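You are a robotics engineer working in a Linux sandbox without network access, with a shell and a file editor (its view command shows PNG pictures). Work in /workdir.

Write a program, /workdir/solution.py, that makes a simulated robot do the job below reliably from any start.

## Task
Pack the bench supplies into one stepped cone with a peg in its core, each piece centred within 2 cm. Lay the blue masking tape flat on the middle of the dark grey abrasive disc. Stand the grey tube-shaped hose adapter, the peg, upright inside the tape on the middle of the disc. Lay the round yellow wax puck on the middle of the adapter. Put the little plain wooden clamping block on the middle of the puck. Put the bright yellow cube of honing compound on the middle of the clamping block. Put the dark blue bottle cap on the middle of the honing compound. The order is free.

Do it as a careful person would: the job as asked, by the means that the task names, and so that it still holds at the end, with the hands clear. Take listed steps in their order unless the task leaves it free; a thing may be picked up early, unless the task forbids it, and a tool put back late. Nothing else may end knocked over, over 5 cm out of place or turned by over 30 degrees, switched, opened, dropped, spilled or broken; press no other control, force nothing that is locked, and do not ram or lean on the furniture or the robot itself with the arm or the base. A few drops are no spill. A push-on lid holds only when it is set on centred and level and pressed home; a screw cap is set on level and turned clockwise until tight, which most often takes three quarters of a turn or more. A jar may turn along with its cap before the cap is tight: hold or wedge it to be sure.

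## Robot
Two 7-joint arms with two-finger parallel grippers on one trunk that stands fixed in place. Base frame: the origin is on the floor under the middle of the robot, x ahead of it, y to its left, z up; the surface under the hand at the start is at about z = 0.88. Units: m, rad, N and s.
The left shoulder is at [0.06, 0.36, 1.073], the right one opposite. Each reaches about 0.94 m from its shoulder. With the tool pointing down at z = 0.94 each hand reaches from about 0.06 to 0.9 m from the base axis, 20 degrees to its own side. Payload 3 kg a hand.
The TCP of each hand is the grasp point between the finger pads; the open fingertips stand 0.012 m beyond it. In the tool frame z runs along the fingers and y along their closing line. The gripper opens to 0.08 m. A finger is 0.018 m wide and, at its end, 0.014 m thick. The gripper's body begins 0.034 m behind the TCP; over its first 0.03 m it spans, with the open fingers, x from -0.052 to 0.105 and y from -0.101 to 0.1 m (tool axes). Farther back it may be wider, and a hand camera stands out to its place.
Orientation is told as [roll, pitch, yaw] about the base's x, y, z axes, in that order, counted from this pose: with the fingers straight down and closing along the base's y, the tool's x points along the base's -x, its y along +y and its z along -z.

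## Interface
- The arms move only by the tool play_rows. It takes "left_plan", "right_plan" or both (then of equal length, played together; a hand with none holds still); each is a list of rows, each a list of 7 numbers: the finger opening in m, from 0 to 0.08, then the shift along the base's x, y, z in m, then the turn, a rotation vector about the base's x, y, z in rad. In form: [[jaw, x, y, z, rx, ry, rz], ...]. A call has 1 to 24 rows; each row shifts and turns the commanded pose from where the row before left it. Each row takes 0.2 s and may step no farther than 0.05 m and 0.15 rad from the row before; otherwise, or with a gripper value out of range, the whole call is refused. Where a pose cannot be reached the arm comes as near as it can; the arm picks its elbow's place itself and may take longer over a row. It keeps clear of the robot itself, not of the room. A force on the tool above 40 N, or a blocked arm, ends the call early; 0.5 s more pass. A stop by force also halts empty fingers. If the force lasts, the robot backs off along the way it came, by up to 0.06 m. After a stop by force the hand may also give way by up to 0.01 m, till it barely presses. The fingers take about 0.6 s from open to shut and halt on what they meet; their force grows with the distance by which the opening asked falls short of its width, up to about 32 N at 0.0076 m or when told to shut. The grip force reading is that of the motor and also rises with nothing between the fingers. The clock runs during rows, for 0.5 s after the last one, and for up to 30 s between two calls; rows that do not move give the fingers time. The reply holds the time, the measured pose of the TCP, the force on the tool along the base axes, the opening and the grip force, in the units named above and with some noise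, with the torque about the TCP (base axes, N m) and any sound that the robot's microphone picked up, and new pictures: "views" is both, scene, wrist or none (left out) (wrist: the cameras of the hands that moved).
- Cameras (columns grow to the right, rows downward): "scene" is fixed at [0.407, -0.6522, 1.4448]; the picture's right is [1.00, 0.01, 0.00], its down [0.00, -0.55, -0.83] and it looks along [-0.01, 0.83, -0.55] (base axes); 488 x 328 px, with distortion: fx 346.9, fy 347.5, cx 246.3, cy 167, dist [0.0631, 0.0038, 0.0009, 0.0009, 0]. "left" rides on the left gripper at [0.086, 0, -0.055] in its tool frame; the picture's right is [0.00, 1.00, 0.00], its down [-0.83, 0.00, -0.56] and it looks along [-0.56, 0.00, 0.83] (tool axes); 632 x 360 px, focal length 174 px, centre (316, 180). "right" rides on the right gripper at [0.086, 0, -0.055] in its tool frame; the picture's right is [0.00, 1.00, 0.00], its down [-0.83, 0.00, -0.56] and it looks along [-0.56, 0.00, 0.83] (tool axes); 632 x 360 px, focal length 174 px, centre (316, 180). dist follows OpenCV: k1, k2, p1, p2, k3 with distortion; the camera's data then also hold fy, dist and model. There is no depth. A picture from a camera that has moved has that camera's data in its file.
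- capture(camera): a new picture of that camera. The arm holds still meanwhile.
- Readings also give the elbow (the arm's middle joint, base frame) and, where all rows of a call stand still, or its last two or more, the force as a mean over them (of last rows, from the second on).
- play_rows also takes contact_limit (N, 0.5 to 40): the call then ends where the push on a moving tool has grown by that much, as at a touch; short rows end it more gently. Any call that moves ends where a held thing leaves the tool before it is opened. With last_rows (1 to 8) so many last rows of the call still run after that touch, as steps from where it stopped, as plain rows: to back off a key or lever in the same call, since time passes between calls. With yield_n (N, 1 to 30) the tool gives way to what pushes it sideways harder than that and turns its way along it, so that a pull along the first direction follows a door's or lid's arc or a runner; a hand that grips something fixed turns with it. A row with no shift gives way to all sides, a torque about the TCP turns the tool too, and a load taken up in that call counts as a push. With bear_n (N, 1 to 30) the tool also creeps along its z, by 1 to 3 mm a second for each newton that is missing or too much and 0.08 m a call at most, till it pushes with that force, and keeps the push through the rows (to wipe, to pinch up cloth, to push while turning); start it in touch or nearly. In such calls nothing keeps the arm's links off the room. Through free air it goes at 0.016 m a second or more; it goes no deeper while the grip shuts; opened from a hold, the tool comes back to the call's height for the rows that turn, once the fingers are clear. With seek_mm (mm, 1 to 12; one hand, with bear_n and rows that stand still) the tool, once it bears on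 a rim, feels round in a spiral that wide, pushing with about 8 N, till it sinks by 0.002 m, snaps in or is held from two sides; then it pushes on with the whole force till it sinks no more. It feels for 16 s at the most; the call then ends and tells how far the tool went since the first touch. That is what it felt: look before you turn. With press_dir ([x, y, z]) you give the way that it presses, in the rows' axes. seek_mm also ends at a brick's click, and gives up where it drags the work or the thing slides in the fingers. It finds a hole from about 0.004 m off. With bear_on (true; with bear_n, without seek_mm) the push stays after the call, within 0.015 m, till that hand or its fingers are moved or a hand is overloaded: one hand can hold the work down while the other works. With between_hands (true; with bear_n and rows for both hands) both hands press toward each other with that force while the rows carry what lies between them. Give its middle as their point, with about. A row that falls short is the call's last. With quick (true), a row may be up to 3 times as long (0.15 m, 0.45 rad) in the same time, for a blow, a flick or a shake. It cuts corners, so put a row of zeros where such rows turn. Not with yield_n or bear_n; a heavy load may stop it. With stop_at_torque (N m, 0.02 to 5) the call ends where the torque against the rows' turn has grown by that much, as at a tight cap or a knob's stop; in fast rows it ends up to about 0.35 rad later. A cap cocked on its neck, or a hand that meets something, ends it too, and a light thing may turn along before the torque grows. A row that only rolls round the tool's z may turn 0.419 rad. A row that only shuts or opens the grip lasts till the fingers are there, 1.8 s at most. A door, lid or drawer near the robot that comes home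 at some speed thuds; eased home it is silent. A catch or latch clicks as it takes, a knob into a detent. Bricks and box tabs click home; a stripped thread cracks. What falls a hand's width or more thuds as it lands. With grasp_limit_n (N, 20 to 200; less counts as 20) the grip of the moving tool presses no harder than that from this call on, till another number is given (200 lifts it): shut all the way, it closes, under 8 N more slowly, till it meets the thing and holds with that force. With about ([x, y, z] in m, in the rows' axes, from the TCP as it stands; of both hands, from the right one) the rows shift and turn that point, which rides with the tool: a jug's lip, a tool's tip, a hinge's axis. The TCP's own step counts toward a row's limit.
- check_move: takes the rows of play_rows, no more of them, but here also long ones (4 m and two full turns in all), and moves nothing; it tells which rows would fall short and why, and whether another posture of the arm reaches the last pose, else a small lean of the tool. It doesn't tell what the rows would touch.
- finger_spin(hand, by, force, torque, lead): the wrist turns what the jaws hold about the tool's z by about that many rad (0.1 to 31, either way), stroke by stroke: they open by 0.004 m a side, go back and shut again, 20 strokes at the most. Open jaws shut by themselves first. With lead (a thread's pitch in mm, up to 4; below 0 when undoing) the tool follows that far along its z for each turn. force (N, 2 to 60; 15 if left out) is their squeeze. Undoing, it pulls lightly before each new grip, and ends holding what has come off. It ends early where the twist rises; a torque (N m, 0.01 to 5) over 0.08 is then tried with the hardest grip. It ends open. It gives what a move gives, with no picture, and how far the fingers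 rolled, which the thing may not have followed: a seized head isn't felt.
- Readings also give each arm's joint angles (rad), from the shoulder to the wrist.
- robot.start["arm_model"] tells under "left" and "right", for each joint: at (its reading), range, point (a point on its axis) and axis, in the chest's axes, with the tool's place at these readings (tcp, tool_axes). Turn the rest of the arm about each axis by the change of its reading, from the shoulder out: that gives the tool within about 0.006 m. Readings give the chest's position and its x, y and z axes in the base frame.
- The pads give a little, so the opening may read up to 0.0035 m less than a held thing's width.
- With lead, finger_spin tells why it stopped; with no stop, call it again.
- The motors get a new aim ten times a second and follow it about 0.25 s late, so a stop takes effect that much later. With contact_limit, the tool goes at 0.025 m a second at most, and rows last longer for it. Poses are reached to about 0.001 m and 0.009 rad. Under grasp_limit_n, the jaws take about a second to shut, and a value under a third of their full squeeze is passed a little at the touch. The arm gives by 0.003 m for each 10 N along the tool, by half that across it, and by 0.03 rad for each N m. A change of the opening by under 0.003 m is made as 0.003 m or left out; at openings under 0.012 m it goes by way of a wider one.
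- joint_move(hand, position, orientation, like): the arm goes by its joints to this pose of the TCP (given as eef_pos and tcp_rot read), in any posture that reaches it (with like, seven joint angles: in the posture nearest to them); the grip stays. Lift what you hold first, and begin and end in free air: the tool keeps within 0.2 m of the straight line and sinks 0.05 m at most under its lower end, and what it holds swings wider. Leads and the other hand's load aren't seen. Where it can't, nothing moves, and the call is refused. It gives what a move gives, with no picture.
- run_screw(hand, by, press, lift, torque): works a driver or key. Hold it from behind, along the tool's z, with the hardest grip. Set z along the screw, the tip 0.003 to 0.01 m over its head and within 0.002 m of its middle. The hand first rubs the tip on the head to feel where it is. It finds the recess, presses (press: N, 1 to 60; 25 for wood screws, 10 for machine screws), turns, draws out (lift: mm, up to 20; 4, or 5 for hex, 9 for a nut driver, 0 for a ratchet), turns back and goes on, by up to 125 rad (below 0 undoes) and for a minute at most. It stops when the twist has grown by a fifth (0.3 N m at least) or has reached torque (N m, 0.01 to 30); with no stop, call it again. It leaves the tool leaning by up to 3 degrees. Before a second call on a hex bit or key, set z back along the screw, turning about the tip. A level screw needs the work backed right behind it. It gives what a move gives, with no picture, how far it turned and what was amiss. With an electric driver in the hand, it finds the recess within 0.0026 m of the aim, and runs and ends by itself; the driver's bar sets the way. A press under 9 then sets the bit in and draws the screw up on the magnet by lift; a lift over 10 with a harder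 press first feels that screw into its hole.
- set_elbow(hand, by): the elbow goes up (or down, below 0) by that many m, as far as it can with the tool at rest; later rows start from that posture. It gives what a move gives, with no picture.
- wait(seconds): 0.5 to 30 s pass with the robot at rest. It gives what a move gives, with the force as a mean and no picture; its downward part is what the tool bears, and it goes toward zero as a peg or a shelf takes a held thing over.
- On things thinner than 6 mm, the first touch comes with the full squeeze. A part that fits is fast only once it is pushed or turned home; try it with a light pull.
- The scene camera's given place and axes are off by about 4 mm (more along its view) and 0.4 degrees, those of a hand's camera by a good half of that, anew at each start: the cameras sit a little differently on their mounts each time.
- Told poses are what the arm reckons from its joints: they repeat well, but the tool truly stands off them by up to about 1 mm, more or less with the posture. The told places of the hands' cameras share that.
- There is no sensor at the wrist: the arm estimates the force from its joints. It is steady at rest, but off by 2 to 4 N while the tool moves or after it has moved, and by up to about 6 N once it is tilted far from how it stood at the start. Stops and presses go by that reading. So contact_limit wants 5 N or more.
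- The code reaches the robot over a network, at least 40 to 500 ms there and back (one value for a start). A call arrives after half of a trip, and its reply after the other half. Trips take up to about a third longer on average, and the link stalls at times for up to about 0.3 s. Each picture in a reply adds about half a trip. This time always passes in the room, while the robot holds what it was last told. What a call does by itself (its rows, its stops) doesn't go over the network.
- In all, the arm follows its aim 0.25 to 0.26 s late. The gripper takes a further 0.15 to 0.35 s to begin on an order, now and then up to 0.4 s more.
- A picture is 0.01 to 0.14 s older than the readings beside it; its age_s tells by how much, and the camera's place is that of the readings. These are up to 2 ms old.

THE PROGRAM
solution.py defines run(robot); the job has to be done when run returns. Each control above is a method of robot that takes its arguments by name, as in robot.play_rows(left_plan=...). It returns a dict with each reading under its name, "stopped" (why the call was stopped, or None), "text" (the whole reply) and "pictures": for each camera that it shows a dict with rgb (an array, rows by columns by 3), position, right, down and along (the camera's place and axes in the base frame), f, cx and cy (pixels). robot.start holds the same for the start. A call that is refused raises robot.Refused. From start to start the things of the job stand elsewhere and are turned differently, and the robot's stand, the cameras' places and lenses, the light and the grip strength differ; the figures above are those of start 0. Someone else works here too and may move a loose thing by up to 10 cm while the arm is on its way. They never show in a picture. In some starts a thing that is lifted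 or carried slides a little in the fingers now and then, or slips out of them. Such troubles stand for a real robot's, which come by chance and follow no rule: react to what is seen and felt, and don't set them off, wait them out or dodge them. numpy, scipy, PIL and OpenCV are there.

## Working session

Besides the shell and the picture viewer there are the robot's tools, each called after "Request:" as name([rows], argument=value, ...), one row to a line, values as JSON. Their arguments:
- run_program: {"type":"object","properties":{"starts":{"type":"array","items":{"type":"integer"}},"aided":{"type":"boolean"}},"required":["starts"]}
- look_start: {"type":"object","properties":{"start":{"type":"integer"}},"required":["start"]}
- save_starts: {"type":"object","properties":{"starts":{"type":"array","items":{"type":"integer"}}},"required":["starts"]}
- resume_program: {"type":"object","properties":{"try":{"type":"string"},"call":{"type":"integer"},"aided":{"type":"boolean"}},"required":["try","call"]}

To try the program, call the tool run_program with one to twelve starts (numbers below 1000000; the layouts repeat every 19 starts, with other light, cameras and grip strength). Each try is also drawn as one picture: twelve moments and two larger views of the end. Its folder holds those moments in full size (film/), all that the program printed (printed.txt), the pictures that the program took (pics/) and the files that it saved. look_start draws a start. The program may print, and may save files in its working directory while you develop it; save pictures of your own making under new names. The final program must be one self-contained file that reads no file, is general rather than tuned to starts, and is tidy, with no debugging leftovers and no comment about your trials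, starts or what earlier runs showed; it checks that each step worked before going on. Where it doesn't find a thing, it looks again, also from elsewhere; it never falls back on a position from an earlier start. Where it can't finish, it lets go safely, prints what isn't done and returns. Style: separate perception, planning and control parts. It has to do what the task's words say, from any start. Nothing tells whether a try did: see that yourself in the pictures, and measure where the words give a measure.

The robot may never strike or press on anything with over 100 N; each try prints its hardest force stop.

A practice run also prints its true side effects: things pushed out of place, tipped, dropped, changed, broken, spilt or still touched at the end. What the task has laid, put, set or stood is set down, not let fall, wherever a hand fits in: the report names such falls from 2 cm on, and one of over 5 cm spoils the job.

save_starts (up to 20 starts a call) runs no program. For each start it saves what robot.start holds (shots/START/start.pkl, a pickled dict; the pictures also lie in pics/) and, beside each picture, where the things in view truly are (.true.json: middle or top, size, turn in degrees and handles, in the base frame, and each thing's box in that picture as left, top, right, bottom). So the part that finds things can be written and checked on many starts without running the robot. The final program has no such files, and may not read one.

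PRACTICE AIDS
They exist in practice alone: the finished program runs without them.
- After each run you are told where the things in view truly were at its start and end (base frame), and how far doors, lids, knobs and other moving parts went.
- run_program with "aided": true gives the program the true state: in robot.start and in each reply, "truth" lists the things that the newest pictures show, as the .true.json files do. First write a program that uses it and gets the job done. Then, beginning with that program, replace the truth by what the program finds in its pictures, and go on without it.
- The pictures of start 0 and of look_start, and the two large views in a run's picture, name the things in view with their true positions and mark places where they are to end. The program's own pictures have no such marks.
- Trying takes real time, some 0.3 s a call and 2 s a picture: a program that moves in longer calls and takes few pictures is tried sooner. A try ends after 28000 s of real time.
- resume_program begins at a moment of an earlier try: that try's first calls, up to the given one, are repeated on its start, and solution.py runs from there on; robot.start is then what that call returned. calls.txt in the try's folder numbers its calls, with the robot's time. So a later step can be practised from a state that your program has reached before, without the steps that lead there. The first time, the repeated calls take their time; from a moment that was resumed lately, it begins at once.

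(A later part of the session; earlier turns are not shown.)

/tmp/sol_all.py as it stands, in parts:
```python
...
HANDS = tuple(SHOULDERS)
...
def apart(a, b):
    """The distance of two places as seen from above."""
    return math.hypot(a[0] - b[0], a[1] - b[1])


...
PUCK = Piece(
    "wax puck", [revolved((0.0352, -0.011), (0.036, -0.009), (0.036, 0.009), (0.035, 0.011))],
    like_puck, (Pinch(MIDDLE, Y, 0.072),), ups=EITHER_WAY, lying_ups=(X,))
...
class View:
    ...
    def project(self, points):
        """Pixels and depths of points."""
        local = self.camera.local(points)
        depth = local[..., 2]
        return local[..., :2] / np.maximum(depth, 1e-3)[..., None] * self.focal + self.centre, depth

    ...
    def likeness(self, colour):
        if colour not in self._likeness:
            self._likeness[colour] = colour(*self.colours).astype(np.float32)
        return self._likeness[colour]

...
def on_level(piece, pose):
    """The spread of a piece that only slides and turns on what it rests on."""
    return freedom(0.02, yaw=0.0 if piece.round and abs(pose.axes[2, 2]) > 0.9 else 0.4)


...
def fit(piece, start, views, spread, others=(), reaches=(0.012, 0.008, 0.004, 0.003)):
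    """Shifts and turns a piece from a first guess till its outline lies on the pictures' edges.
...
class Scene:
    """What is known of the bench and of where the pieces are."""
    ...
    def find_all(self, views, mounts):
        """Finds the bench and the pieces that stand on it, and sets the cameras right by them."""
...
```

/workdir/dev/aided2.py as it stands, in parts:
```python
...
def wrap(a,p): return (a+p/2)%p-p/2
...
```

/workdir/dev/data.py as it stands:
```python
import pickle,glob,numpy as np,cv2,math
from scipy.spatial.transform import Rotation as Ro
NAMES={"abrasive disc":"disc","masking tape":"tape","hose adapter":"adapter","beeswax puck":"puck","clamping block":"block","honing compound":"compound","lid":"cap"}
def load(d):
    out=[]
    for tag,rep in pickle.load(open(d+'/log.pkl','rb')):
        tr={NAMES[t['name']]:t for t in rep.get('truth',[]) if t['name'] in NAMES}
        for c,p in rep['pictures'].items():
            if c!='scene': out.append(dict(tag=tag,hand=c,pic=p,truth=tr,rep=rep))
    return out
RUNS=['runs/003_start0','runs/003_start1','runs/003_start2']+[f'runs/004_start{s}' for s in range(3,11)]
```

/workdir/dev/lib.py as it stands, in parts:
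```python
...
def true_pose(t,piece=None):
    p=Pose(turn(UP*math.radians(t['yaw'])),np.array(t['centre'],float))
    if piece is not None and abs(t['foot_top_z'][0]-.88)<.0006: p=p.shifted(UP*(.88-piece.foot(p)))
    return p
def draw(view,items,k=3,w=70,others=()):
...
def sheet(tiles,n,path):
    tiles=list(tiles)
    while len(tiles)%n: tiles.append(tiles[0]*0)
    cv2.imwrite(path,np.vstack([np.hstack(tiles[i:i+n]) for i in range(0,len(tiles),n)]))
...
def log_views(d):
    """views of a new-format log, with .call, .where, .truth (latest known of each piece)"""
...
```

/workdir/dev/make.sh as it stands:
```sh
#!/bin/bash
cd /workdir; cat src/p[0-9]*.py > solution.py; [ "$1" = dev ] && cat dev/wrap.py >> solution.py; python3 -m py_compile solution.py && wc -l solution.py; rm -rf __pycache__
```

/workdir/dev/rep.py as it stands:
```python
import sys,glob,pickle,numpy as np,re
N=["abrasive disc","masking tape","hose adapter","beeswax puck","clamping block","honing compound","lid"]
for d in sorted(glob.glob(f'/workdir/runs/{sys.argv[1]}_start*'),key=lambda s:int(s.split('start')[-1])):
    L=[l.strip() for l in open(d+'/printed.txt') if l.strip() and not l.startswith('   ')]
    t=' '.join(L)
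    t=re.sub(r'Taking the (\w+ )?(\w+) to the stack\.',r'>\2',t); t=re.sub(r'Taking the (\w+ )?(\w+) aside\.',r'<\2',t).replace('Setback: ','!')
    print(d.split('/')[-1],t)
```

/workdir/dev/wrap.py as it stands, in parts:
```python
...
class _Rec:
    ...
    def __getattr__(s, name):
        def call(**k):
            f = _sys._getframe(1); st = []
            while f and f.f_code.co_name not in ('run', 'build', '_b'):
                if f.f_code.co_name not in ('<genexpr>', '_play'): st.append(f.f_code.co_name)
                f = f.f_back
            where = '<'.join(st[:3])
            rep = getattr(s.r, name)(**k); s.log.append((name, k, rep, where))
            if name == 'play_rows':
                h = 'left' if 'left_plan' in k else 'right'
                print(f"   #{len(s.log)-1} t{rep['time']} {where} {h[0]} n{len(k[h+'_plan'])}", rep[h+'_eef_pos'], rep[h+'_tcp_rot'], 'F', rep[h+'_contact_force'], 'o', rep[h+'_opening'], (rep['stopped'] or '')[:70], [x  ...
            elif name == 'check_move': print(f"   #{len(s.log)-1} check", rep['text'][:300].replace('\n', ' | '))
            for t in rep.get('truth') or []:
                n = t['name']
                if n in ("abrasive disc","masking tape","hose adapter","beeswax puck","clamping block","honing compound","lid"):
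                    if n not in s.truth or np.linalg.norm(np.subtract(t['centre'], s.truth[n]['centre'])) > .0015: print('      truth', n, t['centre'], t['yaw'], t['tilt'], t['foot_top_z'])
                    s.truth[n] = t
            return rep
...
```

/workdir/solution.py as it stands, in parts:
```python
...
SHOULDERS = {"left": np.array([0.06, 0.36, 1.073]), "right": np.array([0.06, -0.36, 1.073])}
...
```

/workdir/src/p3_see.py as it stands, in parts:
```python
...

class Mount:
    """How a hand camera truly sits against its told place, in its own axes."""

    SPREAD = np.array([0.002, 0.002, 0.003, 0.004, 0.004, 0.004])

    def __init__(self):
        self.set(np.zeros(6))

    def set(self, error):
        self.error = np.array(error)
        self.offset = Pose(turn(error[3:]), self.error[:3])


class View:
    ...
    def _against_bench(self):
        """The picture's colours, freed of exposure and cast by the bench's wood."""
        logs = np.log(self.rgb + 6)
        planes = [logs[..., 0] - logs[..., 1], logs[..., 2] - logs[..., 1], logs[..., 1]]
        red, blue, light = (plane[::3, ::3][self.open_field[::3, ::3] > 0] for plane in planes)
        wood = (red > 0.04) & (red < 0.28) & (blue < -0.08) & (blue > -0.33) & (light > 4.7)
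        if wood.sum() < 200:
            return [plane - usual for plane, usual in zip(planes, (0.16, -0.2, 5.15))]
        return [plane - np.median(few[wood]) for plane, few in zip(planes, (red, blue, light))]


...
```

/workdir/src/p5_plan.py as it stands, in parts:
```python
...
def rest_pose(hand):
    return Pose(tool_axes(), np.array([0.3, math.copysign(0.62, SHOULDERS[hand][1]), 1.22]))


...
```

Request:
run_program(starts=[9,11,12,13,14,15,16], aided=true)

```text
start 9: the program ran to its end; ended at 304 s after 166 calls; force stops 0; side effects: none; picture: runs/008_start9/film.png
truly, at the start (base frame, m): masking tape middle [0.384, 0.119, 0.892], turned -174.0 degrees; abrasive disc middle [0.464, -0.027, 0.884], turned -89.0 degrees; hose adapter middle [0.391, 0.406, 0.925], turned -163.0 degrees; beeswax puck middle [0.42, -0.265, 0.891], turned -96.0 degrees; clamping block middle [0.545, -0.246, 0.893], turned 75.0 degrees; honing compound middle [0.414, -0.38, 0.893], turned -36.0 degrees; lid middle [0.53, -0.313, 0.888], turned -90.0 degrees; worn carbide insert middle [0.629, 0.22, 0.954], turned -108.0 degrees; helical cutterhead middle [0.629, 0.23, 0.923], turned -90.0 degrees; carbide insert middle [0.612, 0.02, 0.885], turned -90.0 degrees; cutterhead cradle middle [0.629, 0.22, 0.903], turned -90.0 degrees; carbide insert middle [0.636, 0.02, 0.885], turned -72.0 degrees; insert tray middle [0.624, 0.0, 0.888], turned -90.0 degrees; wax tin lid middle [0.554, -0.533, 0.916], turned -90.0 degrees; carbide insert middle [0.612, -0.02, 0.885], turned -81.0 degrees; sanding block middle [0.634, -0.433, 0.895], turned -5.0 degrees
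truly, at the end (base frame, m): masking tape middle [0.463, -0.028, 0.901], turned -174.0 degrees; abrasive disc middle [0.464, -0.027, 0.884], turned -89.0 degrees; hose adapter middle [0.464, -0.028, 0.934], turned 167.0 degrees; beeswax puck middle [0.464, -0.028, 0.99], turned -96.0 degrees; clamping block middle [0.464, -0.028, 1.014], turned 45.0 degrees; honing compound middle [0.465, -0.027, 1.04], turned -37.0 degrees; lid middle [0.465, -0.03, 1.061], turned -59.0 degrees; beech blank middle [0.424, -0.513, 0.9], turned -85.0 degrees; wax tin lid middle [0.554, -0.533, 0.916], turned -90.0 degrees; wax tin middle [0.554, -0.533, 0.899], turned -90.0 degrees

start 11: the program ran to its end; ended at 332 s after 168 calls; force stops 0; side effects: none; picture: runs/008_start11/film.png
truly, at the start (base frame, m): masking tape middle [0.5, 0.208, 0.892], turned -64.0 degrees; abrasive disc middle [0.413, -0.016, 0.884], turned -12.0 degrees; hose adapter middle [0.495, 0.348, 0.925], turned 157.0 degrees; beeswax puck middle [0.382, -0.185, 0.891], turned -89.0 degrees; clamping block middle [0.43, -0.266, 0.893], turned 81.0 degrees; honing compound middle [0.363, -0.326, 0.893], turned 118.0 degrees; lid middle [0.495, -0.28, 0.888], turned -90.0 degrees; worn carbide insert middle [0.629, 0.22, 0.954], turned -108.0 degrees; helical cutterhead middle [0.629, 0.23, 0.923], turned -90.0 degrees; cutterhead cradle middle [0.629, 0.22, 0.903], turned -90.0 degrees; walnut panel middle [0.625, -0.24, 0.889], turned -90.0 degrees; brass brush middle [0.711, 0.219, 0.889], turned -87.0 degrees; sanding block middle [0.6, -0.4, 0.895], turned -5.0 degrees; bench dog middle [0.784, 0.269, 0.891], turned -10.0 degrees; wax tin lid middle [0.52, -0.5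, 0.916], turned -90.0 degrees; bench dog middle [0.792, 0.109, 0.891], turned 5.0 degrees
truly, at the end (base frame, m): masking tape middle [0.412, -0.016, 0.901], turned -64.0 degrees; abrasive disc middle [0.413, -0.016, 0.884], turned -12.0 degrees; hose adapter middle [0.413, -0.016, 0.934], turned 128.0 degrees; beeswax puck middle [0.412, -0.015, 0.99], turned -89.0 degrees; clamping block middle [0.411, -0.016, 1.014], turned 112.0 degrees; lid middle [0.412, -0.018, 1.061], turned -59.0 degrees; beech blank middle [0.39, -0.48, 0.9], turned -85.0 degrees; wax tin lid middle [0.52, -0.5, 0.916], turned -90.0 degrees; wax tin middle [0.52, -0.5, 0.899], turned -90.0 degrees; wooden mallet middle [0.51, -0.66, 0.91], turned 2.0 degrees

start 12: the program ran to its end; ended at 320 s after 171 calls; force stops 0; side effects: none; picture: runs/008_start12/film.png
truly, at the start (base frame, m): masking tape middle [0.393, 0.199, 0.892], turned 83.0 degrees; abrasive disc middle [0.486, 0.036, 0.884], turned -19.0 degrees; hose adapter middle [0.529, 0.513, 0.925], turned 178.0 degrees; beeswax puck middle [0.445, -0.144, 0.891], turned -46.0 degrees; clamping block middle [0.545, -0.168, 0.893], turned 140.0 degrees; honing compound middle [0.369, -0.335, 0.893], turned 157.0 degrees; lid middle [0.53, -0.239, 0.888], turned -90.0 degrees; worn carbide insert middle [0.629, 0.17, 0.954], turned -108.0 degrees; helical cutterhead middle [0.629, 0.18, 0.923], turned -90.0 degrees; cutterhead cradle middle [0.629, 0.17, 0.903], turned -90.0 degrees; walnut panel middle [0.659, -0.199, 0.889], turned -90.0 degrees; sanding block middle [0.634, -0.359, 0.895], turned -5.0 degrees; brass brush middle [0.711, 0.169, 0.889], turned -87.0 degrees; carbide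 insert middle [0.612, -0.07, 0.885], turned -81.0 degrees; carbide insert middle [0.636, -0.07, 0.885], turned -63.0 degrees; wax tin lid middle [0.554, -0.459, 0.916], turned -90.0 degrees
truly, at the end (base frame, m): masking tape middle [0.485, 0.036, 0.901], turned 82.0 degrees; abrasive disc middle [0.486, 0.036, 0.884], turned -19.0 degrees; hose adapter middle [0.486, 0.035, 0.934], turned 148.0 degrees; beeswax puck middle [0.485, 0.034, 0.99], turned -46.0 degrees; clamping block middle [0.485, 0.035, 1.014], turned 140.0 degrees; honing compound middle [0.484, 0.038, 1.04], turned -142.0 degrees; lid middle [0.484, 0.037, 1.061], turned -60.0 degrees; beech blank middle [0.424, -0.439, 0.9], turned -85.0 degrees; wax tin lid middle [0.554, -0.459, 0.916], turned -90.0 degrees; wax tin middle [0.554, -0.459, 0.899], turned -90.0 degrees; wooden mallet middle [0.544, -0.619, 0.91], turned 2.0 degrees; pine board middle [0.515, 0.84, 0.894], turned -90.0 degrees

start 13: the program ran to its end; ended at 314 s after 164 calls; force stops 0; side effects: none; picture: runs/008_start13/film.png
truly, at the start (base frame, m): masking tape middle [0.563, 0.127, 0.892], turned 96.0 degrees; abrasive disc middle [0.456, -0.05, 0.884], turned 37.0 degrees; hose adapter middle [0.571, 0.519, 0.925], turned 100.0 degrees; beeswax puck middle [0.498, -0.231, 0.891], turned 56.0 degrees; clamping block middle [0.678, -0.131, 0.893], turned 136.0 degrees; honing compound middle [0.43, -0.405, 0.893], turned -131.0 degrees; lid middle [0.58, -0.312, 0.888], turned -90.0 degrees; worn carbide insert middle [0.679, 0.22, 0.954], turned -108.0 degrees; helical cutterhead middle [0.679, 0.23, 0.923], turned -90.0 degrees; walnut panel middle [0.709, -0.272, 0.889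], turned -90.0 degrees; sanding block middle [0.684, -0.432, 0.895], turned -5.0 degrees; cutterhead cradle middle [0.679, 0.22, 0.903], turned -90.0 degrees; wax tin lid middle [0.604, -0.532, 0.916], turned -90.0 degrees; beech blank middle [0.474, -0.512, 0.9], turned -85.0 degrees; brass brush middle [0.761, 0.219, 0.889], turned -87.0 degrees; wax tin middle [0.604, -0.532, 0.899], turned -90.0 degrees
truly, at the end (base frame, m): masking tape middle [0.456, -0.05, 0.901], turned 97.0 degrees; abrasive disc middle [0.456, -0.05, 0.884], turned 37.0 degrees; hose adapter middle [0.457, -0.051, 0.934], turned 40.0 degrees; beeswax puck middle [0.456, -0.052, 0.99], turned 56.0 degrees; clamping block middle [0.455, -0.051, 1.014], turned 136.0 degrees; honing compound middle [0.456, -0.05, 1.04], turned -129.0 degrees; lid middle [0.455, -0.05, 1.061], turned -60.0 degrees; beech blank middle [0.474, -0.512, 0.9], turned -85.0 degrees; wax tin lid middle [0.604, -0.532, 0.916], turned -90.0 degrees

start 14: the program ran to its end; ended at 310 s after 184 calls; force stops 0; side effects: none; picture: runs/008_start14/film.png
truly, at the start (base frame, m): masking tape middle [0.499, 0.296, 0.892], turned 10.0 degrees; abrasive disc middle [0.504, 0.0, 0.884], turned -90.0 degrees; hose adapter middle [0.505, 0.474, 0.925], turned 26.0 degrees; beeswax puck middle [0.482, -0.189, 0.891], turned -69.0 degrees; clamping block middle [0.506, -0.308, 0.893], turned 84.0 degrees; honing compound middle [0.375, -0.129, 0.893], turned -136.0 degrees; lid middle [0.584, -0.28, 0.888], turned -90.0 degrees; worn carbide insert middle [0.629, 0.22, 0.954], turned -108.0 degrees; insert screw middle [0.629, 0.22, 0.951], turned -90.0 degrees; helical cutterhead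 middle [0.629, 0.23, 0.923], turned -90.0 degrees; cutterhead cradle middle [0.629, 0.22, 0.903], turned -90.0 degrees; brass brush middle [0.711, 0.219, 0.889], turned -87.0 degrees; bench dog middle [0.784, 0.269, 0.891], turned -10.0 degrees; bench dog middle [0.792, 0.109, 0.891], turned 5.0 degrees; carbide insert middle [0.612, 0.02, 0.885], turned -90.0 degrees; carbide insert middle [0.636, 0.02, 0.885], turned -72.0 degrees
truly, at the end (base frame, m): masking tape middle [0.503, 0.0, 0.901], turned -76.0 degrees; abrasive disc middle [0.504, 0.0, 0.884], turned -90.0 degrees; hose adapter middle [0.504, 0.0, 0.934], turned -4.0 degrees; beeswax puck middle [0.503, -0.001, 0.99], turned -68.0 degrees; clamping block middle [0.502, -0.001, 1.014], turned 113.0 degrees; honing compound middle [0.501, 0.0, 1.04], turned -137.0 degrees; lid middle [0.501, -0.001, 1.061], turned -60.0 degrees; beech blank middle [0.478, -0.48, 0.9], turned -85.0 degrees; wax tin lid middle [0.608, -0.5, 0.916], turned -90.0 degrees

start 15: the program ran to its end; ended at 298 s after 168 calls; force stops 0; side effects: none; picture: runs/008_start15/film.png
truly, at the start (base frame, m): masking tape middle [0.541, 0.23, 0.892], turned 167.0 degrees; abrasive disc middle [0.435, 0.047, 0.884], turned 103.0 degrees; hose adapter middle [0.576, 0.516, 0.925], turned 10.0 degrees; beeswax puck middle [0.452, -0.137, 0.891], turned 139.0 degrees; clamping block middle [0.597, -0.072, 0.893], turned -109.0 degrees; honing compound middle [0.497, -0.248, 0.893], turned 152.0 degrees; lid middle [0.58, -0.234, 0.888], turned -90.0 degrees; worn carbide insert middle [0.679, 0.22, 0.954], turned -108.0 degrees; walnut panel middle [0.709, -0.194, 0.889], turned -90.0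 degrees; carbide insert middle [0.662, -0.02, 0.885], turned -81.0 degrees; helical cutterhead middle [0.679, 0.23, 0.923], turned -90.0 degrees; carbide insert middle [0.686, -0.02, 0.885], turned -63.0 degrees; insert tray middle [0.674, 0.0, 0.888], turned -90.0 degrees; carbide insert middle [0.662, 0.02, 0.885], turned -90.0 degrees; sanding block middle [0.684, -0.354, 0.895], turned -5.0 degrees; carbide insert middle [0.686, 0.02, 0.885], turned -72.0 degrees
truly, at the end (base frame, m): masking tape middle [0.434, 0.047, 0.901], turned 170.0 degrees; abrasive disc middle [0.435, 0.047, 0.884], turned 103.0 degrees; hose adapter middle [0.435, 0.048, 0.934], turned -20.0 degrees; beeswax puck middle [0.434, 0.048, 0.99], turned 139.0 degrees; clamping block middle [0.434, 0.048, 1.014], turned -108.0 degrees; honing compound middle [0.435, 0.048, 1.04], turned 153.0 degrees; lid middle [0.434, 0.047, 1.061], turned -60.0 degrees; beech blank middle [0.474, -0.434, 0.9], turned -85.0 degrees

start 16: the program ran to its end; ended at 298 s after 166 calls; force stops 0; side effects: none; picture: runs/008_start16/film.png
truly, at the start (base frame, m): masking tape middle [0.512, 0.126, 0.892], turned 112.0 degrees; abrasive disc middle [0.465, -0.087, 0.884], turned 171.0 degrees; hose adapter middle [0.462, 0.418, 0.925], turned -87.0 degrees; beeswax puck middle [0.581, -0.236, 0.891], turned -12.0 degrees; clamping block middle [0.623, -0.396, 0.893], turned -132.0 degrees; honing compound middle [0.473, -0.312, 0.893], turned -50.0 degrees; lid middle [0.63, -0.33, 0.888], turned -90.0 degrees; worn carbide insert middle [0.679, 0.17, 0.954], turned -108.0 degrees; helical cutterhead middle [0.679, 0.18, 0.923], turned -90.0 degrees; cutterhead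 cradle middle [0.679, 0.17, 0.903], turned -90.0 degrees; brass brush middle [0.761, 0.169, 0.889], turned -87.0 degrees; carbide insert middle [0.662, -0.03, 0.885], turned -90.0 degrees; beech blank middle [0.524, -0.53, 0.9], turned -85.0 degrees; carbide insert middle [0.686, -0.03, 0.885], turned -72.0 degrees; insert tray middle [0.674, -0.05, 0.888], turned -90.0 degrees; carbide insert middle [0.662, -0.07, 0.885], turned -81.0 degrees
truly, at the end (base frame, m): masking tape middle [0.464, -0.087, 0.901], turned 110.0 degrees; abrasive disc middle [0.465, -0.087, 0.884], turned 171.0 degrees; hose adapter middle [0.465, -0.087, 0.934], turned -147.0 degrees; beeswax puck middle [0.464, -0.087, 0.99], turned -12.0 degrees; clamping block middle [0.464, -0.087, 1.014], turned -71.0 degrees; honing compound middle [0.465, -0.087, 1.04], turned -50.0 degrees; lid middle [0.463, -0.086, 1.061], turned -60.0 degrees; beech blank middle [0.524, -0.53, 0.9], turned -85.0 degrees
```

```bash
cd /workdir; python3 dev/rep.py 008 | cut -c1-600; grep -n "puck" runs/007_start18/printed.txt | sed -n 3,22p | cut -c1-140; grep -h "DOUBTFUL\|GONE" runs/008_*/printed.txt | head -20
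```

```text
008_start9 >tape >adapter >puck >block >compound >cap The stack is complete.
008_start11 >tape >adapter >puck The wax puck has slid in the fingers. The wax puck has slid in the fingers. >block >compound >cap The stack is complete.
008_start12 >tape >adapter >puck >block >compound >cap The stack is complete.
008_start13 >tape >adapter >puck >block >compound >cap The stack is complete.
008_start14 >tape !the masking tape is not where it was. >tape >adapter >puck >block >compound >cap The stack is complete.
008_start15 >tape >adapter >puck >block >compound >cap The stack is complete.
008_start16 >tape >adapter >puck >block >compound >cap The stack is complete.
88:Taking the wax puck to the stack.
91:      confirm wax puck SEEN [ 0.3589 -0.4461  0.891 ] q1.00
93:      truth beeswax puck [0.389, -0.466, 0.891] 113.0 0 [0.88, 0.902]
94:      truth beeswax puck [0.394, -0.47, 0.891] 113.0 0 [0.88, 0.902]
95:      confirm wax puck DOUBTFUL [ 0.3589 -0.4461  0.891 ] q0.00
97:      truth beeswax puck [0.426, -0.493, 0.891] 115.0 0 [0.88, 0.902]
106:      confirm wax puck GONE [ 0.3589 -0.4461  0.891 ] q0.00
107:      find_fallen wax puck q0.99 (array([ 0.426 , -0.4933,  0.891 ]), array([0., 0., 1.]))
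108:Setback: the wax puck is not where it was.
110:Taking the wax puck to the stack.
113:      confirm wax puck SEEN [ 0.4269 -0.4928  0.891 ] q0.93
115:      confirm wax puck SEEN [ 0.4269 -0.4935  0.891 ] q0.93
118:      truth beeswax puck [0.428, -0.493, 0.891] 115.0 0 [0.88, 0.902]
119:      confirm wax puck GONE [ 0.4269 -0.4935  0.891 ] q0.01
121:      truth beeswax puck [0.428, -0.286, 0.904] 98.0 0 [0.892, 0.915]
123:      truth beeswax puck [0.486, -0.146, 1.009] 85.0 0 [0.998, 1.021]
128:      truth beeswax puck [0.487, -0.15, 0.995] 85.0 0 [0.983, 1.006]
130:      truth beeswax puck [0.486, -0.148, 0.99] 85.0 0 [0.979, 1.001]
134:      confirm wax puck SEEN [ 0.487  -0.1493  0.9896] q1.00
151:      confirm wax puck SEEN [ 0.4873 -0.1494  0.9896] q1.00
      confirm masking tape GONE [0.4997 0.2958 0.8925] q0.00
```

View /workdir/runs/008_start11/film.png

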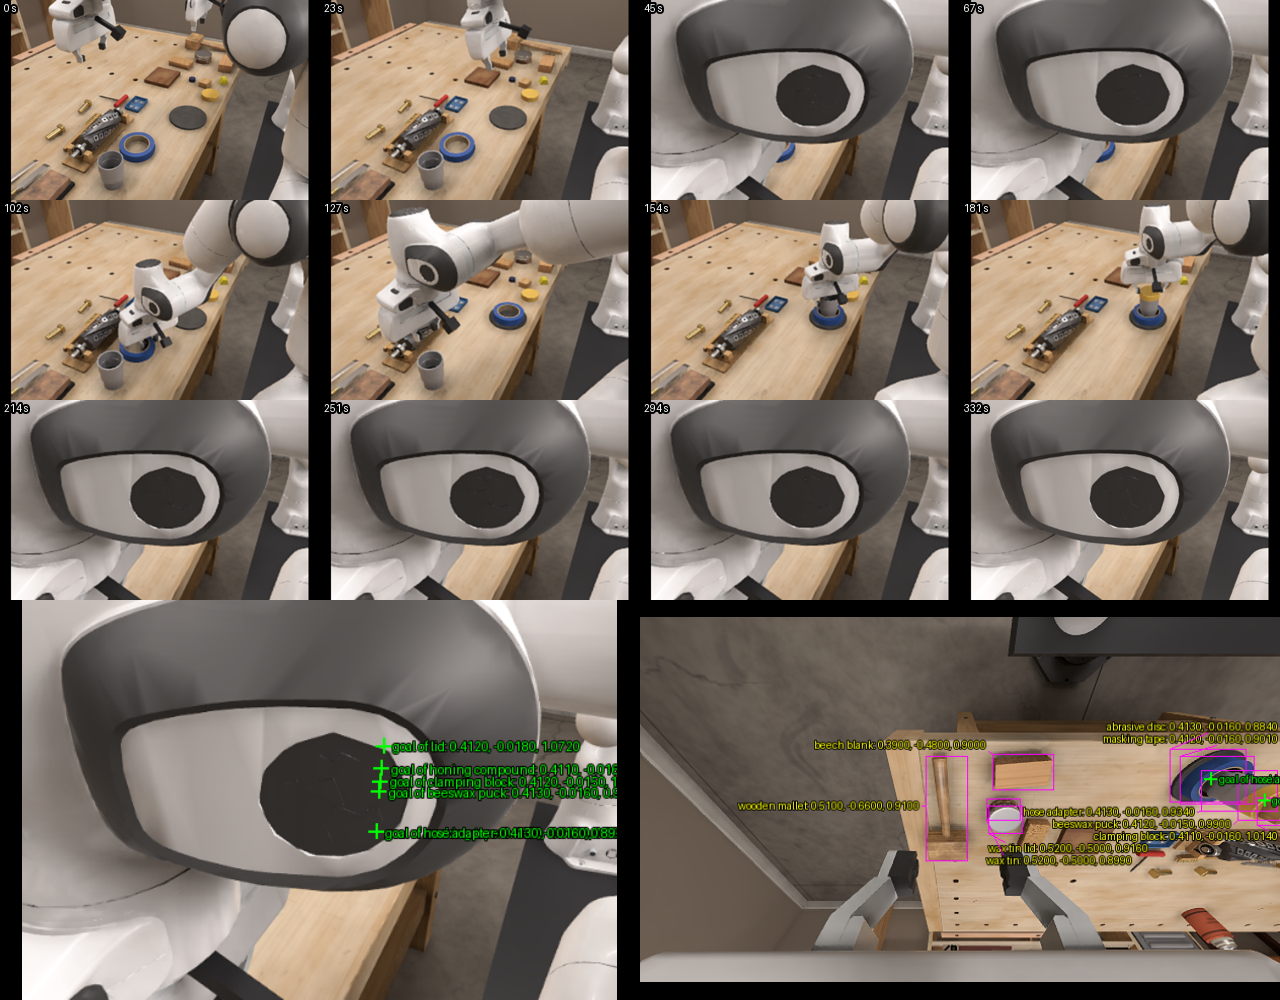

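```bash
cd /workdir && python3 - <<'EOF'
import pickle,glob,numpy as np
for s in range(19):
    f=glob.glob(f'shots/{s}/start.pkl')
    if not f: continue
    st=pickle.load(open(f[0],'rb')); p=st['pictures']['scene']
    print(s,np.round(p['position'],2),np.round(p['along'],2),np.round(st['left_eef_pos'],2),np.round(st['right_eef_pos'],2))
EOF
cat > /tmp/u1.py <<'EOF'
import sys; sys.path.insert(0,'/workdir/dev')
from lib import *
mounts,V,log=log_views('007_start18')
sc=Scene(); sc.find_all(V[:16],list(mounts.values()))
W=[w for w in V if 'take' in w.where and abs(w.truth[PUCK]['centre'][0]-.427)<.002 and apart(w.tool.place,w.truth[PUCK]['centre'])<.05]
tiles=[]
for v in W[-2:]:
    P=true_pose(v.truth[PUCK],PUCK); s=fit(PUCK,P,[v],on_level(PUCK,P)); print(v.call,s.match,s.fill,s.share)
    px=v.project(P.place)[0].astype(int); print([float(c[px[1],px[0]]) for c in v.colours])
    tiles.append(draw(v,[(PUCK,P)],k=1,w=None)); tiles.append(cv2.cvtColor((v.likeness(like_puck)*255).astype(np.uint8),cv2.COLOR_GRAY2BGR))
sheet(tiles,2,'/tmp/a.png')
EOF
python3 /tmp/u1.py
```

```text
0 [ 0.41 -0.65  1.44] [-0.01  0.83 -0.55] [0.53 0.34 1.19] [ 0.62 -0.13  1.18]
1 [-0.04  1.31  1.68] [ 0.34 -0.79 -0.5 ] [0.51 0.41 1.15] [ 0.54 -0.04  1.17]
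2 [0.87 0.69 1.56] [-0.51 -0.65 -0.56] [0.48 0.3  1.17] [ 0.56 -0.16  1.21]
3 [0.96 0.5  1.64] [-0.68 -0.43 -0.59] [0.49 0.16 1.17] [ 0.47 -0.24  1.12]
4 [0.49 0.74 1.72] [-0.27 -0.61 -0.75] [0.63 0.24 1.19] [ 0.59 -0.2   1.15]
5 [1.01 0.4  1.62] [-0.66 -0.41 -0.63] [0.52 0.11 1.15] [ 0.45 -0.25  1.16]
6 [1.29 0.1  1.66] [-0.77  0.01 -0.63] [0.55 0.38 1.18] [ 0.6  -0.11  1.22]
7 [0.01 0.9  1.53] [ 0.42 -0.71 -0.56] [0.43 0.39 1.13] [ 0.52 -0.04  1.15]
8 [ 0.91 -0.42  1.62] [-0.57  0.44 -0.7 ] [0.51 0.2  1.15] [ 0.52 -0.2   1.21]
9 [1.01 0.39 1.61] [-0.7  -0.38 -0.6 ] [0.58 0.11 1.15] [ 0.56 -0.39  1.18]
10 [1.34 0.66 1.71] [-0.77 -0.39 -0.51] [0.54 0.22 1.21] [ 0.52 -0.22  1.2 ]
11 [0.16 0.73 1.49] [ 0.36 -0.74 -0.57] [0.63 0.2  1.19] [ 0.48 -0.24  1.16]
12 [ 0.97 -0.08  1.73] [-0.59  0.22 -0.78] [0.48 0.22 1.13] [ 0.5  -0.22  1.18]
13 [ 1.19 -0.06  1.66] [-0.71  0.15 -0.68] [0.6  0.23 1.2 ] [ 0.56 -0.29  1.15]
14 [0.29 0.9  1.48] [ 0.11 -0.84 -0.54] [0.62 0.23 1.12] [ 0.58 -0.16  1.19]
15 [1.   0.43 1.67] [-0.62 -0.29 -0.72] [0.63 0.28 1.22] [ 0.59 -0.16  1.14]
16 [0.16 0.82 1.51] [ 0.33 -0.78 -0.54] [0.57 0.15 1.2 ] [ 0.45 -0.27  1.16]
17 [0.9  0.71 1.71] [-0.44 -0.59 -0.68] [0.47 0.23 1.12] [ 0.49 -0.18  1.14]
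18 [1.06 0.31 1.68] [-0.7  -0.32 -0.64] [0.33 0.05 1.17] [ 0.45 -0.46  1.2 ]
101 0.1603879099613096 0.145971476474655 1.0
[-0.001963376998901367, -0.4175751209259033, -0.5004549026489258]
```

View /tmp/a.png

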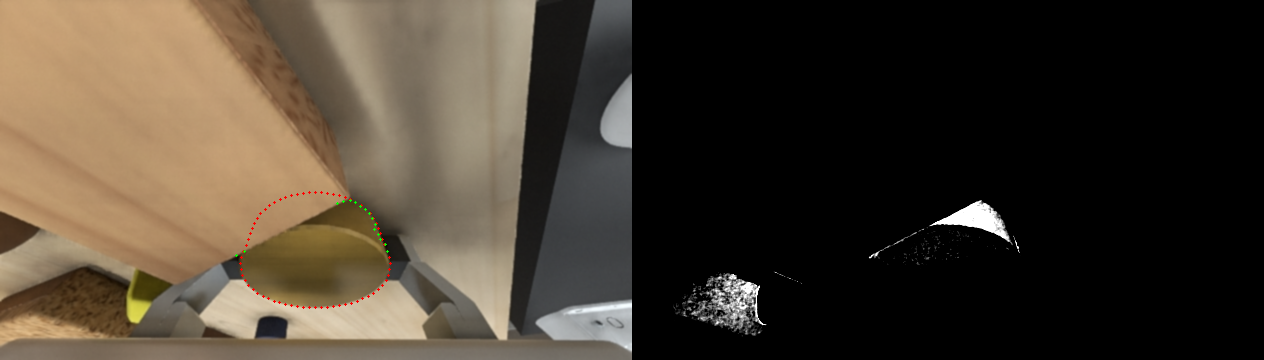

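```bash
cd /workdir && cat > /tmp/u4.py <<'EOF'
import sys; sys.path.insert(0,'/workdir/dev')
from lib import *
for d in sys.argv[1:]:
    mounts,V,log=log_views(d)
    for h in HANDS:
        rows=[];fing=[]
        for v in V:
            if v.hand!=h: continue
            logs=np.log(v.rgb+6); planes=[logs[...,0]-logs[...,1],logs[...,2]-logs[...,1],logs[...,1]]
            rows.append([float((p-c)[0,0]) for p,c in zip(planes,v.colours)])
            fing.append([float(np.median(p[345:358,200:430])) for p in planes])
        rows=np.array(rows); fing=np.array(fing); S=rows[:8]; m=np.median(S,0)
        print(d,h[0],'survey',m.round(3),'sd',S.std(0).round(3),'| later min',(rows[8:]-m).min(0).round(2),'max',(rows[8:]-m).max(0).round(2),'sd',rows[8:].std(0).round(3))
EOF
python3 /tmp/u4.py 007_start18 007_start1 007_start2 007_start5 008_start11 008_start14 008_start16
```

```text
007_start18 l survey [ 0.133 -0.183  5.198] sd [0.001 0.002 0.05 ] | later min [-0.   -0.   -0.06] max [0.   0.   0.02] sd [0.002 0.002 0.031]
007_start18 r survey [ 0.083 -0.155  5.256] sd [0.001 0.002 0.033] | later min [-0.01 -0.13 -0.29] max [0.12 0.01 0.1 ] sd [0.019 0.022 0.085]
007_start1 l survey [ 0.172 -0.19   5.177] sd [0.002 0.003 0.033] | later min [-0.01 -0.02 -0.29] max [0.01 0.01 0.04] sd [0.003 0.007 0.07 ]
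007_start1 r survey [ 0.144 -0.196  5.151] sd [0.001 0.002 0.065] | later min [-0.01 -0.02 -0.16] max [0.   0.02 0.11] sd [0.005 0.01  0.077]
007_start2 l survey [ 0.183 -0.215  5.048] sd [0.001 0.003 0.027] | later min [-0.01 -0.03 -0.2 ] max [0.01 0.01 0.05] sd [0.004 0.011 0.074]
007_start2 r survey [ 0.124 -0.181  5.149] sd [0.002 0.003 0.059] | later min [-0.01 -0.02 -0.17] max [0.01 0.02 0.08] sd [0.004 0.01  0.066]
007_start5 l survey [ 0.154 -0.171  5.072] sd [0.001 0.003 0.053] | later min [-0.01 -0.01 -0.1 ] max [0.   0.01 0.04] sd [0.003 0.004 0.044]
007_start5 r survey [ 0.14  -0.173  5.187] sd [0.001 0.002 0.049] | later min [-0.   -0.02 -0.21] max [0.01 0.01 0.05] sd [0.003 0.007 0.072]
008_start11 l survey [ 0.166 -0.19   5.082] sd [0.002 0.004 0.056] | later min [-0.01 -0.02 -0.17] max [0.01 0.01 0.08] sd [0.005 0.01  0.078]
008_start11 r survey [ 0.141 -0.198  5.09 ] sd [0.001 0.003 0.039] | later min [-0.01 -0.02 -0.23] max [0.   0.01 0.12] sd [0.003 0.009 0.09 ]
008_start14 l survey [ 0.12  -0.198  5.134] sd [0.002 0.003 0.051] | later min [-0.01 -0.02 -0.31] max [0.01 0.02 0.05] sd [0.003 0.007 0.094]
008_start14 r survey [ 0.139 -0.178  5.12 ] sd [0.002 0.004 0.065] | later min [-0.   -0.02 -0.19] max [0.01 0.01 0.14] sd [0.003 0.009 0.075]
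008_start16 l survey [ 0.144 -0.178  5.096] sd [0.001 0.003 0.045] | later min [-0.01 -0.01 -0.08] max [0.   0.01 0.09] sd [0.004 0.006 0.056]
008_start16 r survey [ 0.136 -0.165  5.178] sd [0.001 0.003 0.046] | later min [-0.01 -0.03 -0.26] max [0.02 0.01 0.  ] sd [0.005 0.009 0.064]
```

```bash
cd /workdir && python3 - <<'EOF'
import re
def sub(path, old, new):
    s=open(path).read(); assert s.count(old)==1,(path,old,s.count(old))
    open(path,'w').write(s.replace(old,new))
P='src/p3_see.py'
sub(P,'''class Mount:
    """How a hand camera truly sits against its told place, in its own axes."""
''','''class Mount:
    """How a hand camera truly sits against its told place, in its own axes, and its cast."""
''')
sub(P,'''        self.set(np.zeros(6))

    def set(''','''        self.set(np.zeros(6))
        self.woods = []     # the colour of the bench in the first pictures, taken from high up

    def set(''')
sub(P,'''        red, blue, light = (plane[::3, ::3][self.open_field[::3, ::3] > 0] for plane in planes)
        wood = (red > 0.04) & (red < 0.28) & (blue < -0.08) & (blue > -0.33) & (light > 4.7)
        if wood.sum() < 200:
            return [plane - usual for plane, usual in zip(planes, (0.16, -0.2, 5.15))]
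        return [plane - np.median(few[wood]) for plane, few in zip(planes, (red, blue, light))]
''','''        few = np.dstack(planes)[::3, ::3][self.open_field[::3, ::3] > 0]
        woods = self.mount.woods
        if len(woods) < 8:
            woods.append(typical(few, np.array([0.16, -0.2, 5.15]), (0.12, 0.125, 0.5)))
        red, blue, light = np.median(woods, axis=0)
        light = typical(few, np.array([red, blue, light]), (0.04, 0.06, 0.45))[2]
        return [plane - np.float32(wood) for plane, wood in zip(planes, (red, blue, light))]


def typical(colours, guess, spread):
    """The median of the colours near a guess; the guess if there are few."""
    near = colours[(np.abs(colours - guess) < spread).all(axis=1)]
    return np.median(near, axis=0) if len(near) > 200 else guess
''')
sub('src/p5_plan.py','np.array([0.3, math.copysign(0.62, SHOULDERS[hand][1]), 1.22])','np.array([0.32, math.copysign(0.57, SHOULDERS[hand][1]), 1.1])')
open('dev/drop.py','w').write('''

# ---- development: lets pieces go in mid-carry, to practise the recovery ----
_call = _Rec.__getattr__
def _ga(s, name):
    call = _call(s, name)
    if name != 'play_rows': return call
    if 'rng' not in s.__dict__:
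        s.rng = np.random.default_rng(int(abs(s.start['left_eef_pos'][0]) * 1e4) + SEED); s.drops = Counter()
    def play(**k):
        f = _sys._getframe(1); move = None
        while f:
            if f.f_code.co_name == 'carry': move = f.f_locals['move']; last = f.f_locals['leg'] is f.f_locals['path']
            f = f.f_back
        key = 'left_plan' if 'left_plan' in k else 'right_plan'
        if move and s.drops[move.piece] < 1 and s.rng.random() < (PROB.get(move.piece.name, 0) * (1 if last else 0.3)):
            s.drops[move.piece] += 1
            n = int(s.rng.integers(1, len(k[key]) + 1)); rows = k[key]
            print('DROP', move.piece.name, n, 'of', len(rows))
            call(**{key: rows[:n] + [[min(move.width + 0.02, 0.08)] + [0.0] * 6] * 2})
            call(**{key: [[0.08, 0, 0, 0.03, 0, 0, 0]]})
            rep = dict(call(**{key: [[0.0] * 7]})); rep['stopped'] = 'the held thing left the tool'
            return rep
        return call(**k)
    return play
_Rec.__getattr__ = _ga
''')
open('dev/make.sh','w').write('''#!/bin/bash
cd /workdir; cat src/p[0-9]*.py > solution.py
[ -n "$1" ] && cat dev/wrap.py >> solution.py
[ "$1" = drop ] && cat dev/drop.py >> solution.py && echo "SEED = $2; PROB = $3" >> solution.py
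python3 -m py_compile solution.py && wc -l solution.py; rm -rf __pycache__
''')
sub('dev/wrap.py',"not in ('<genexpr>', '_play')","not in ('<genexpr>', '_play', 'play')")
EOF
python3 /tmp/u1.py; python3 /tmp/u3.py 007_start18 007_start1 007_start2 008_start11 008_start14 008_start16 | grep True; dev/make.sh drop 1 "{'masking tape': 0.3, 'hose adapter': 0.7, 'wax puck': 0.7, 'clamping block': 0.7, 'honing compound': 0.7, 'bottle cap': 0.7}"
```

```text
101 0.5832038128899221 0.602345404223861 1.0
[0.11445367336273193, -0.5496292114257812, -0.4418048858642578]
('abrasive disc', 'stack', True) 14 q min 0.90 p10 0.94  fill min 0.71 []
('bottle cap', 'far', True) 74 q min 0.67 p10 0.90  fill min 0.61 []
('bottle cap', 'stack', True) 36 q min 0.87 p10 0.94  fill min 0.86 []
('bottle cap', 'take', True) 7 q min 0.81 p10 0.88  fill min 0.84 []
('clamping block', 'far', True) 38 q min 0.72 p10 0.85  fill min 0.93 []
('clamping block', 'stack', True) 16 q min 0.75 p10 0.84  fill min 0.94 []
('clamping block', 'take', True) 6 q min 0.79 p10 0.80  fill min 0.95 []
('honing compound', 'far', True) 56 q min 0.65 p10 0.88  fill min 0.90 []
('honing compound', 'stack', True) 17 q min 0.75 p10 0.82  fill min 0.93 []
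('honing compound', 'take', True) 6 q min 0.73 p10 0.81  fill min 0.99 []
('hose adapter', 'far', True) 35 q min 0.68 p10 0.85  fill min 0.77 []
('hose adapter', 'stack', True) 15 q min 0.65 p10 0.86  fill min 0.86 []
('hose adapter', 'take', True) 6 q min 0.88 p10 0.90  fill min 0.95 []
('masking tape', 'far', True) 28 q min 0.69 p10 0.99  fill min 0.92 []
('masking tape', 'stack', True) 17 q min 0.61 p10 0.91  fill min 0.88 []
('masking tape', 'take', True) 6 q min 0.79 p10 0.89  fill min 0.95 []
('wax puck', 'far', True) 33 q min 0.89 p10 0.98  fill min 0.94 []
('wax puck', 'stack', True) 18 q min 0.97 p10 0.98  fill min 0.92 []
('wax puck', 'take', True) 6 q min 0.50 p10 0.74  fill min 0.60 []
1746 solution.py
```

Request:
run_program(starts=[19,20,21,22], aided=true)

```text
start 19: the program ran to its end; ended at 580 s after 313 calls; force stops 0; side effects: none; picture: runs/009_start19/film.png
truly, at the start (base frame, m): masking tape middle [0.469, 0.234, 0.892], turned 14.0 degrees; abrasive disc middle [0.45, 0.047, 0.884], turned -90.0 degrees; hose adapter middle [0.462, 0.4, 0.925], turned -14.0 degrees; beeswax puck middle [0.392, -0.128, 0.891], turned -52.0 degrees; clamping block middle [0.712, -0.071, 0.893], turned 19.0 degrees; honing compound middle [0.52, -0.067, 0.893], turned -3.0 degrees; lid middle [0.53, -0.233, 0.888], turned -90.0 degrees; worn carbide insert middle [0.629, 0.22, 0.954], turned -108.0 degrees; insert screw middle [0.629, 0.22, 0.951], turned -90.0 degrees; helical cutterhead middle [0.629, 0.23, 0.923], turned -90.0 degrees; cutterhead cradle middle [0.629, 0.22, 0.903], turned -90.0 degrees; walnut panel middle [0.659, -0.193, 0.889], turned -90.0 degrees; carbide insert middle [0.612, -0.02, 0.885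], turned -81.0 degrees; carbide insert middle [0.636, -0.02, 0.885], turned -63.0 degrees; insert tray middle [0.624, 0.0, 0.888], turned -90.0 degrees; sanding block middle [0.634, -0.353, 0.895], turned -5.0 degrees
truly, at the end (base frame, m): masking tape middle [0.448, 0.046, 0.901], turned 17.0 degrees; abrasive disc middle [0.45, 0.047, 0.884], turned -90.0 degrees; hose adapter middle [0.449, 0.047, 0.934], turned -41.0 degrees; beeswax puck middle [0.448, 0.049, 0.99], turned -56.0 degrees; clamping block middle [0.449, 0.048, 1.014], turned -41.0 degrees; honing compound middle [0.449, 0.047, 1.04], turned -34.0 degrees; lid middle [0.451, 0.046, 1.061], turned -55.0 degrees; beech blank middle [0.424, -0.433, 0.9], turned -85.0 degrees; wax tin lid middle [0.554, -0.453, 0.916], turned -90.0 degrees; wax tin middle [0.554, -0.453, 0.899], turned -90.0 degrees; wooden mallet middle [0.544, -0.613, 0.91], turned 2.0 degrees; waterstone middle [0.624, 0.51, 0.898], turned -90.0 degrees; sanding block middle [0.634, -0.353, 0.895], turned -5.0 degrees

start 20: the program ran to its end; ended at 866 s after 519 calls; force stops 0; side effects: chalk block tipped; picture: runs/009_start20/film.png
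truly, at the start (base frame, m): masking tape middle [0.409, 0.249, 0.892], turned 88.0 degrees; abrasive disc middle [0.45, 0.11, 0.884], turned -90.0 degrees; hose adapter middle [0.523, 0.667, 0.925], turned 123.0 degrees; beeswax puck middle [0.384, -0.051, 0.891], turned 58.0 degrees; clamping block middle [0.554, -0.097, 0.893], turned 14.0 degrees; honing compound middle [0.455, -0.163, 0.893], turned 89.0 degrees; lid middle [0.53, -0.17, 0.888], turned -90.0 degrees; worn carbide insert middle [0.629, 0.22, 0.954], turned -108.0 degrees; helical cutterhead middle [0.629, 0.23, 0.923], turned -90.0 degrees; carbide insert middle [0.612, -0.02, 0.885], turned -81.0 degrees; carbide insert middle [0.612, 0.02, 0.885], turned -90.0 degrees; insert tray middle [0.624, 0.0, 0.888], turned -90.0 degrees; carbide insert middle [0.636, -0.02, 0.885], turned -63.0 degrees; carbide insert middle [0.636, 0.02, 0.885], turned -72.0 degrees; waterstone middle [0.624, 0.51, 0.898], turned -90.0 degrees; cutterhead cradle middle [0.629, 0.22, 0.903], turned -90.0 degrees
truly, at the end (base frame, m): masking tape middle [0.449, 0.11, 0.901], turned 89.0 degrees; abrasive disc middle [0.45, 0.11, 0.884], turned -90.0 degrees; hose adapter middle [0.449, 0.11, 0.934], turned 39.0 degrees; beeswax puck middle [0.449, 0.108, 0.99], turned 58.0 degrees; clamping block middle [0.448, 0.11, 1.014], turned 45.0 degrees; honing compound middle [0.449, 0.109, 1.04], turned -62.0 degrees; lid middle [0.448, 0.109, 1.061], turned -123.0 degrees; beech blank middle [0.424, -0.37, 0.9], turned -85.0 degrees; wax tin lid middle [0.554, -0.39, 0.916], turned -90.0 degrees; wooden mallet middle [0.544, -0.55, 0.91], turned 2.0 degrees; wax tin middle [0.554, -0.39, 0.899], turned -90.0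 degrees; waterstone middle [0.624, 0.51, 0.898], turned -90.0 degrees; pine board middle [0.515, 0.89, 0.894], turned -90.0 degrees; bench chisel middle [0.709, 0.504, 0.891], turned 180.0 degrees

start 21: the program ran to its end; ended at 2395 s after 1325 calls; force stops 1, the hardest at 40 N; side effects: clamp pad tipped; dust adapter tipped; picture: runs/009_start21/film.png
truly, at the start (base frame, m): masking tape middle [0.4, 0.272, 0.892], turned -41.0 degrees; abrasive disc middle [0.425, 0.073, 0.884], turned 72.0 degrees; hose adapter middle [0.387, 0.409, 0.925], turned -103.0 degrees; beeswax puck middle [0.405, -0.259, 0.891], turned 72.0 degrees; clamping block middle [0.735, -0.104, 0.893], turned -121.0 degrees; honing compound middle [0.379, -0.155, 0.893], turned -66.0 degrees; lid middle [0.586, -0.28, 0.888], turned -90.0 degrees; worn carbide insert middle [0.629, 0.22, 0.954], turned -108.0 degrees; helical cutterhead middle [0.629, 0.23, 0.923], turned -90.0 degrees; cutterhead cradle middle [0.629, 0.22, 0.903], turned -90.0 degrees; walnut panel middle [0.715, -0.24, 0.889], turned -90.0 degrees; carbide insert middle [0.612, -0.02, 0.885], turned -81.0 degrees; carbide insert middle [0.636, -0.02, 0.885], turned -63.0 degrees; brass brush middle [0.711, 0.219, 0.889], turned -87.0 degrees; sanding block middle [0.69, -0.4, 0.895], turned -5.0 degrees; insert tray middle [0.624, 0.0, 0.888], turned -90.0 degrees
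truly, at the end (base frame, m): masking tape middle [0.425, 0.069, 0.901], turned -38.0 degrees; abrasive disc middle [0.425, 0.072, 0.884], turned 72.0 degrees; hose adapter middle [0.426, 0.058, 0.935], turned -140.0 degrees; beeswax puck middle [0.419, 0.158, 0.907], turned -146.0 degrees; clamping block middle [0.453, -0.05, 0.9], turned -150.0 degrees; honing compound middle [0.42, -0.119, 0.893], turned -38.0 degrees; lid middle [0.586, -0.28, 0.888], turned -90.0 degrees; beech blank middle [0.48, -0.48, 0.9], turned -85.0 degrees; wax tin lid middle [0.61, -0.5, 0.916], turned -90.0 degrees; wax tin middle [0.61, -0.5, 0.899], turned -90.0 degrees; waterstone middle [0.624, 0.51, 0.898], turned -90.0 degrees; wooden mallet middle [0.6, -0.66, 0.91], turned 2.0 degrees; pine board middle [0.515, 0.89, 0.894], turned -90.0 degrees; bench chisel middle [0.709, 0.504, 0.891], turned 180.0 degrees

start 22: the program ran to its end; ended at 544 s after 291 calls; force stops 0; side effects: chalk block tipped; picture: runs/009_start22/film.png
truly, at the start (base frame, m): masking tape middle [0.418, 0.177, 0.892], turned -172.0 degrees; abrasive disc middle [0.45, -0.064, 0.884], turned -5.0 degrees; hose adapter middle [0.327, 0.418, 0.925], turned -124.0 degrees; beeswax puck middle [0.364, -0.422, 0.891], turned -80.0 degrees; clamping block middle [0.613, -0.167, 0.893], turned -11.0 degrees; honing compound middle [0.312, -0.226, 0.893], turned 2.0 degrees; lid middle [0.48, -0.361, 0.888], turned -90.0 degrees; worn carbide insert middle [0.579, 0.17, 0.954], turned -108.0 degrees; insert screw middle [0.579, 0.17, 0.951], turned -90.0 degrees; helical cutterhead middle [0.579, 0.18, 0.923], turned -90.0 degrees; cutterhead cradle middle [0.579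, 0.17, 0.903], turned -90.0 degrees; brass brush middle [0.661, 0.169, 0.889], turned -87.0 degrees; walnut panel middle [0.609, -0.321, 0.889], turned -90.0 degrees; bench dog middle [0.734, 0.219, 0.891], turned -10.0 degrees; sanding block middle [0.584, -0.481, 0.895], turned -5.0 degrees; carbide insert middle [0.562, -0.03, 0.885], turned -90.0 degrees
truly, at the end (base frame, m): masking tape middle [0.449, -0.065, 0.901], turned -173.0 degrees; abrasive disc middle [0.45, -0.064, 0.884], turned -5.0 degrees; hose adapter middle [0.45, -0.064, 0.934], turned -154.0 degrees; beeswax puck middle [0.449, -0.063, 0.99], turned -55.0 degrees; clamping block middle [0.449, -0.064, 1.014], turned 20.0 degrees; honing compound middle [0.448, -0.067, 1.045], turned -140.0 degrees; lid middle [0.448, -0.065, 1.071], turned -75.0 degrees; beech blank middle [0.374, -0.561, 0.9], turned -85.0 degrees; wax tin lid middle [0.504, -0.581, 0.916], turned -90.0 degrees; wax tin middle [0.504, -0.581, 0.899], turned -90.0 degrees; waterstone middle [0.574, 0.46, 0.898], turned -90.0 degrees; sanding block middle [0.584, -0.481, 0.895], turned -5.0 degrees; wooden mallet middle [0.494, -0.741, 0.91], turned 2.0 degrees; pine board middle [0.465, 0.84, 0.894], turned -90.0 degrees; low-angle block plane middle [0.634, 0.735, 0.906], turned -86.0 degrees; bench chisel middle [0.659, 0.454, 0.891], turned 180.0 degrees
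```

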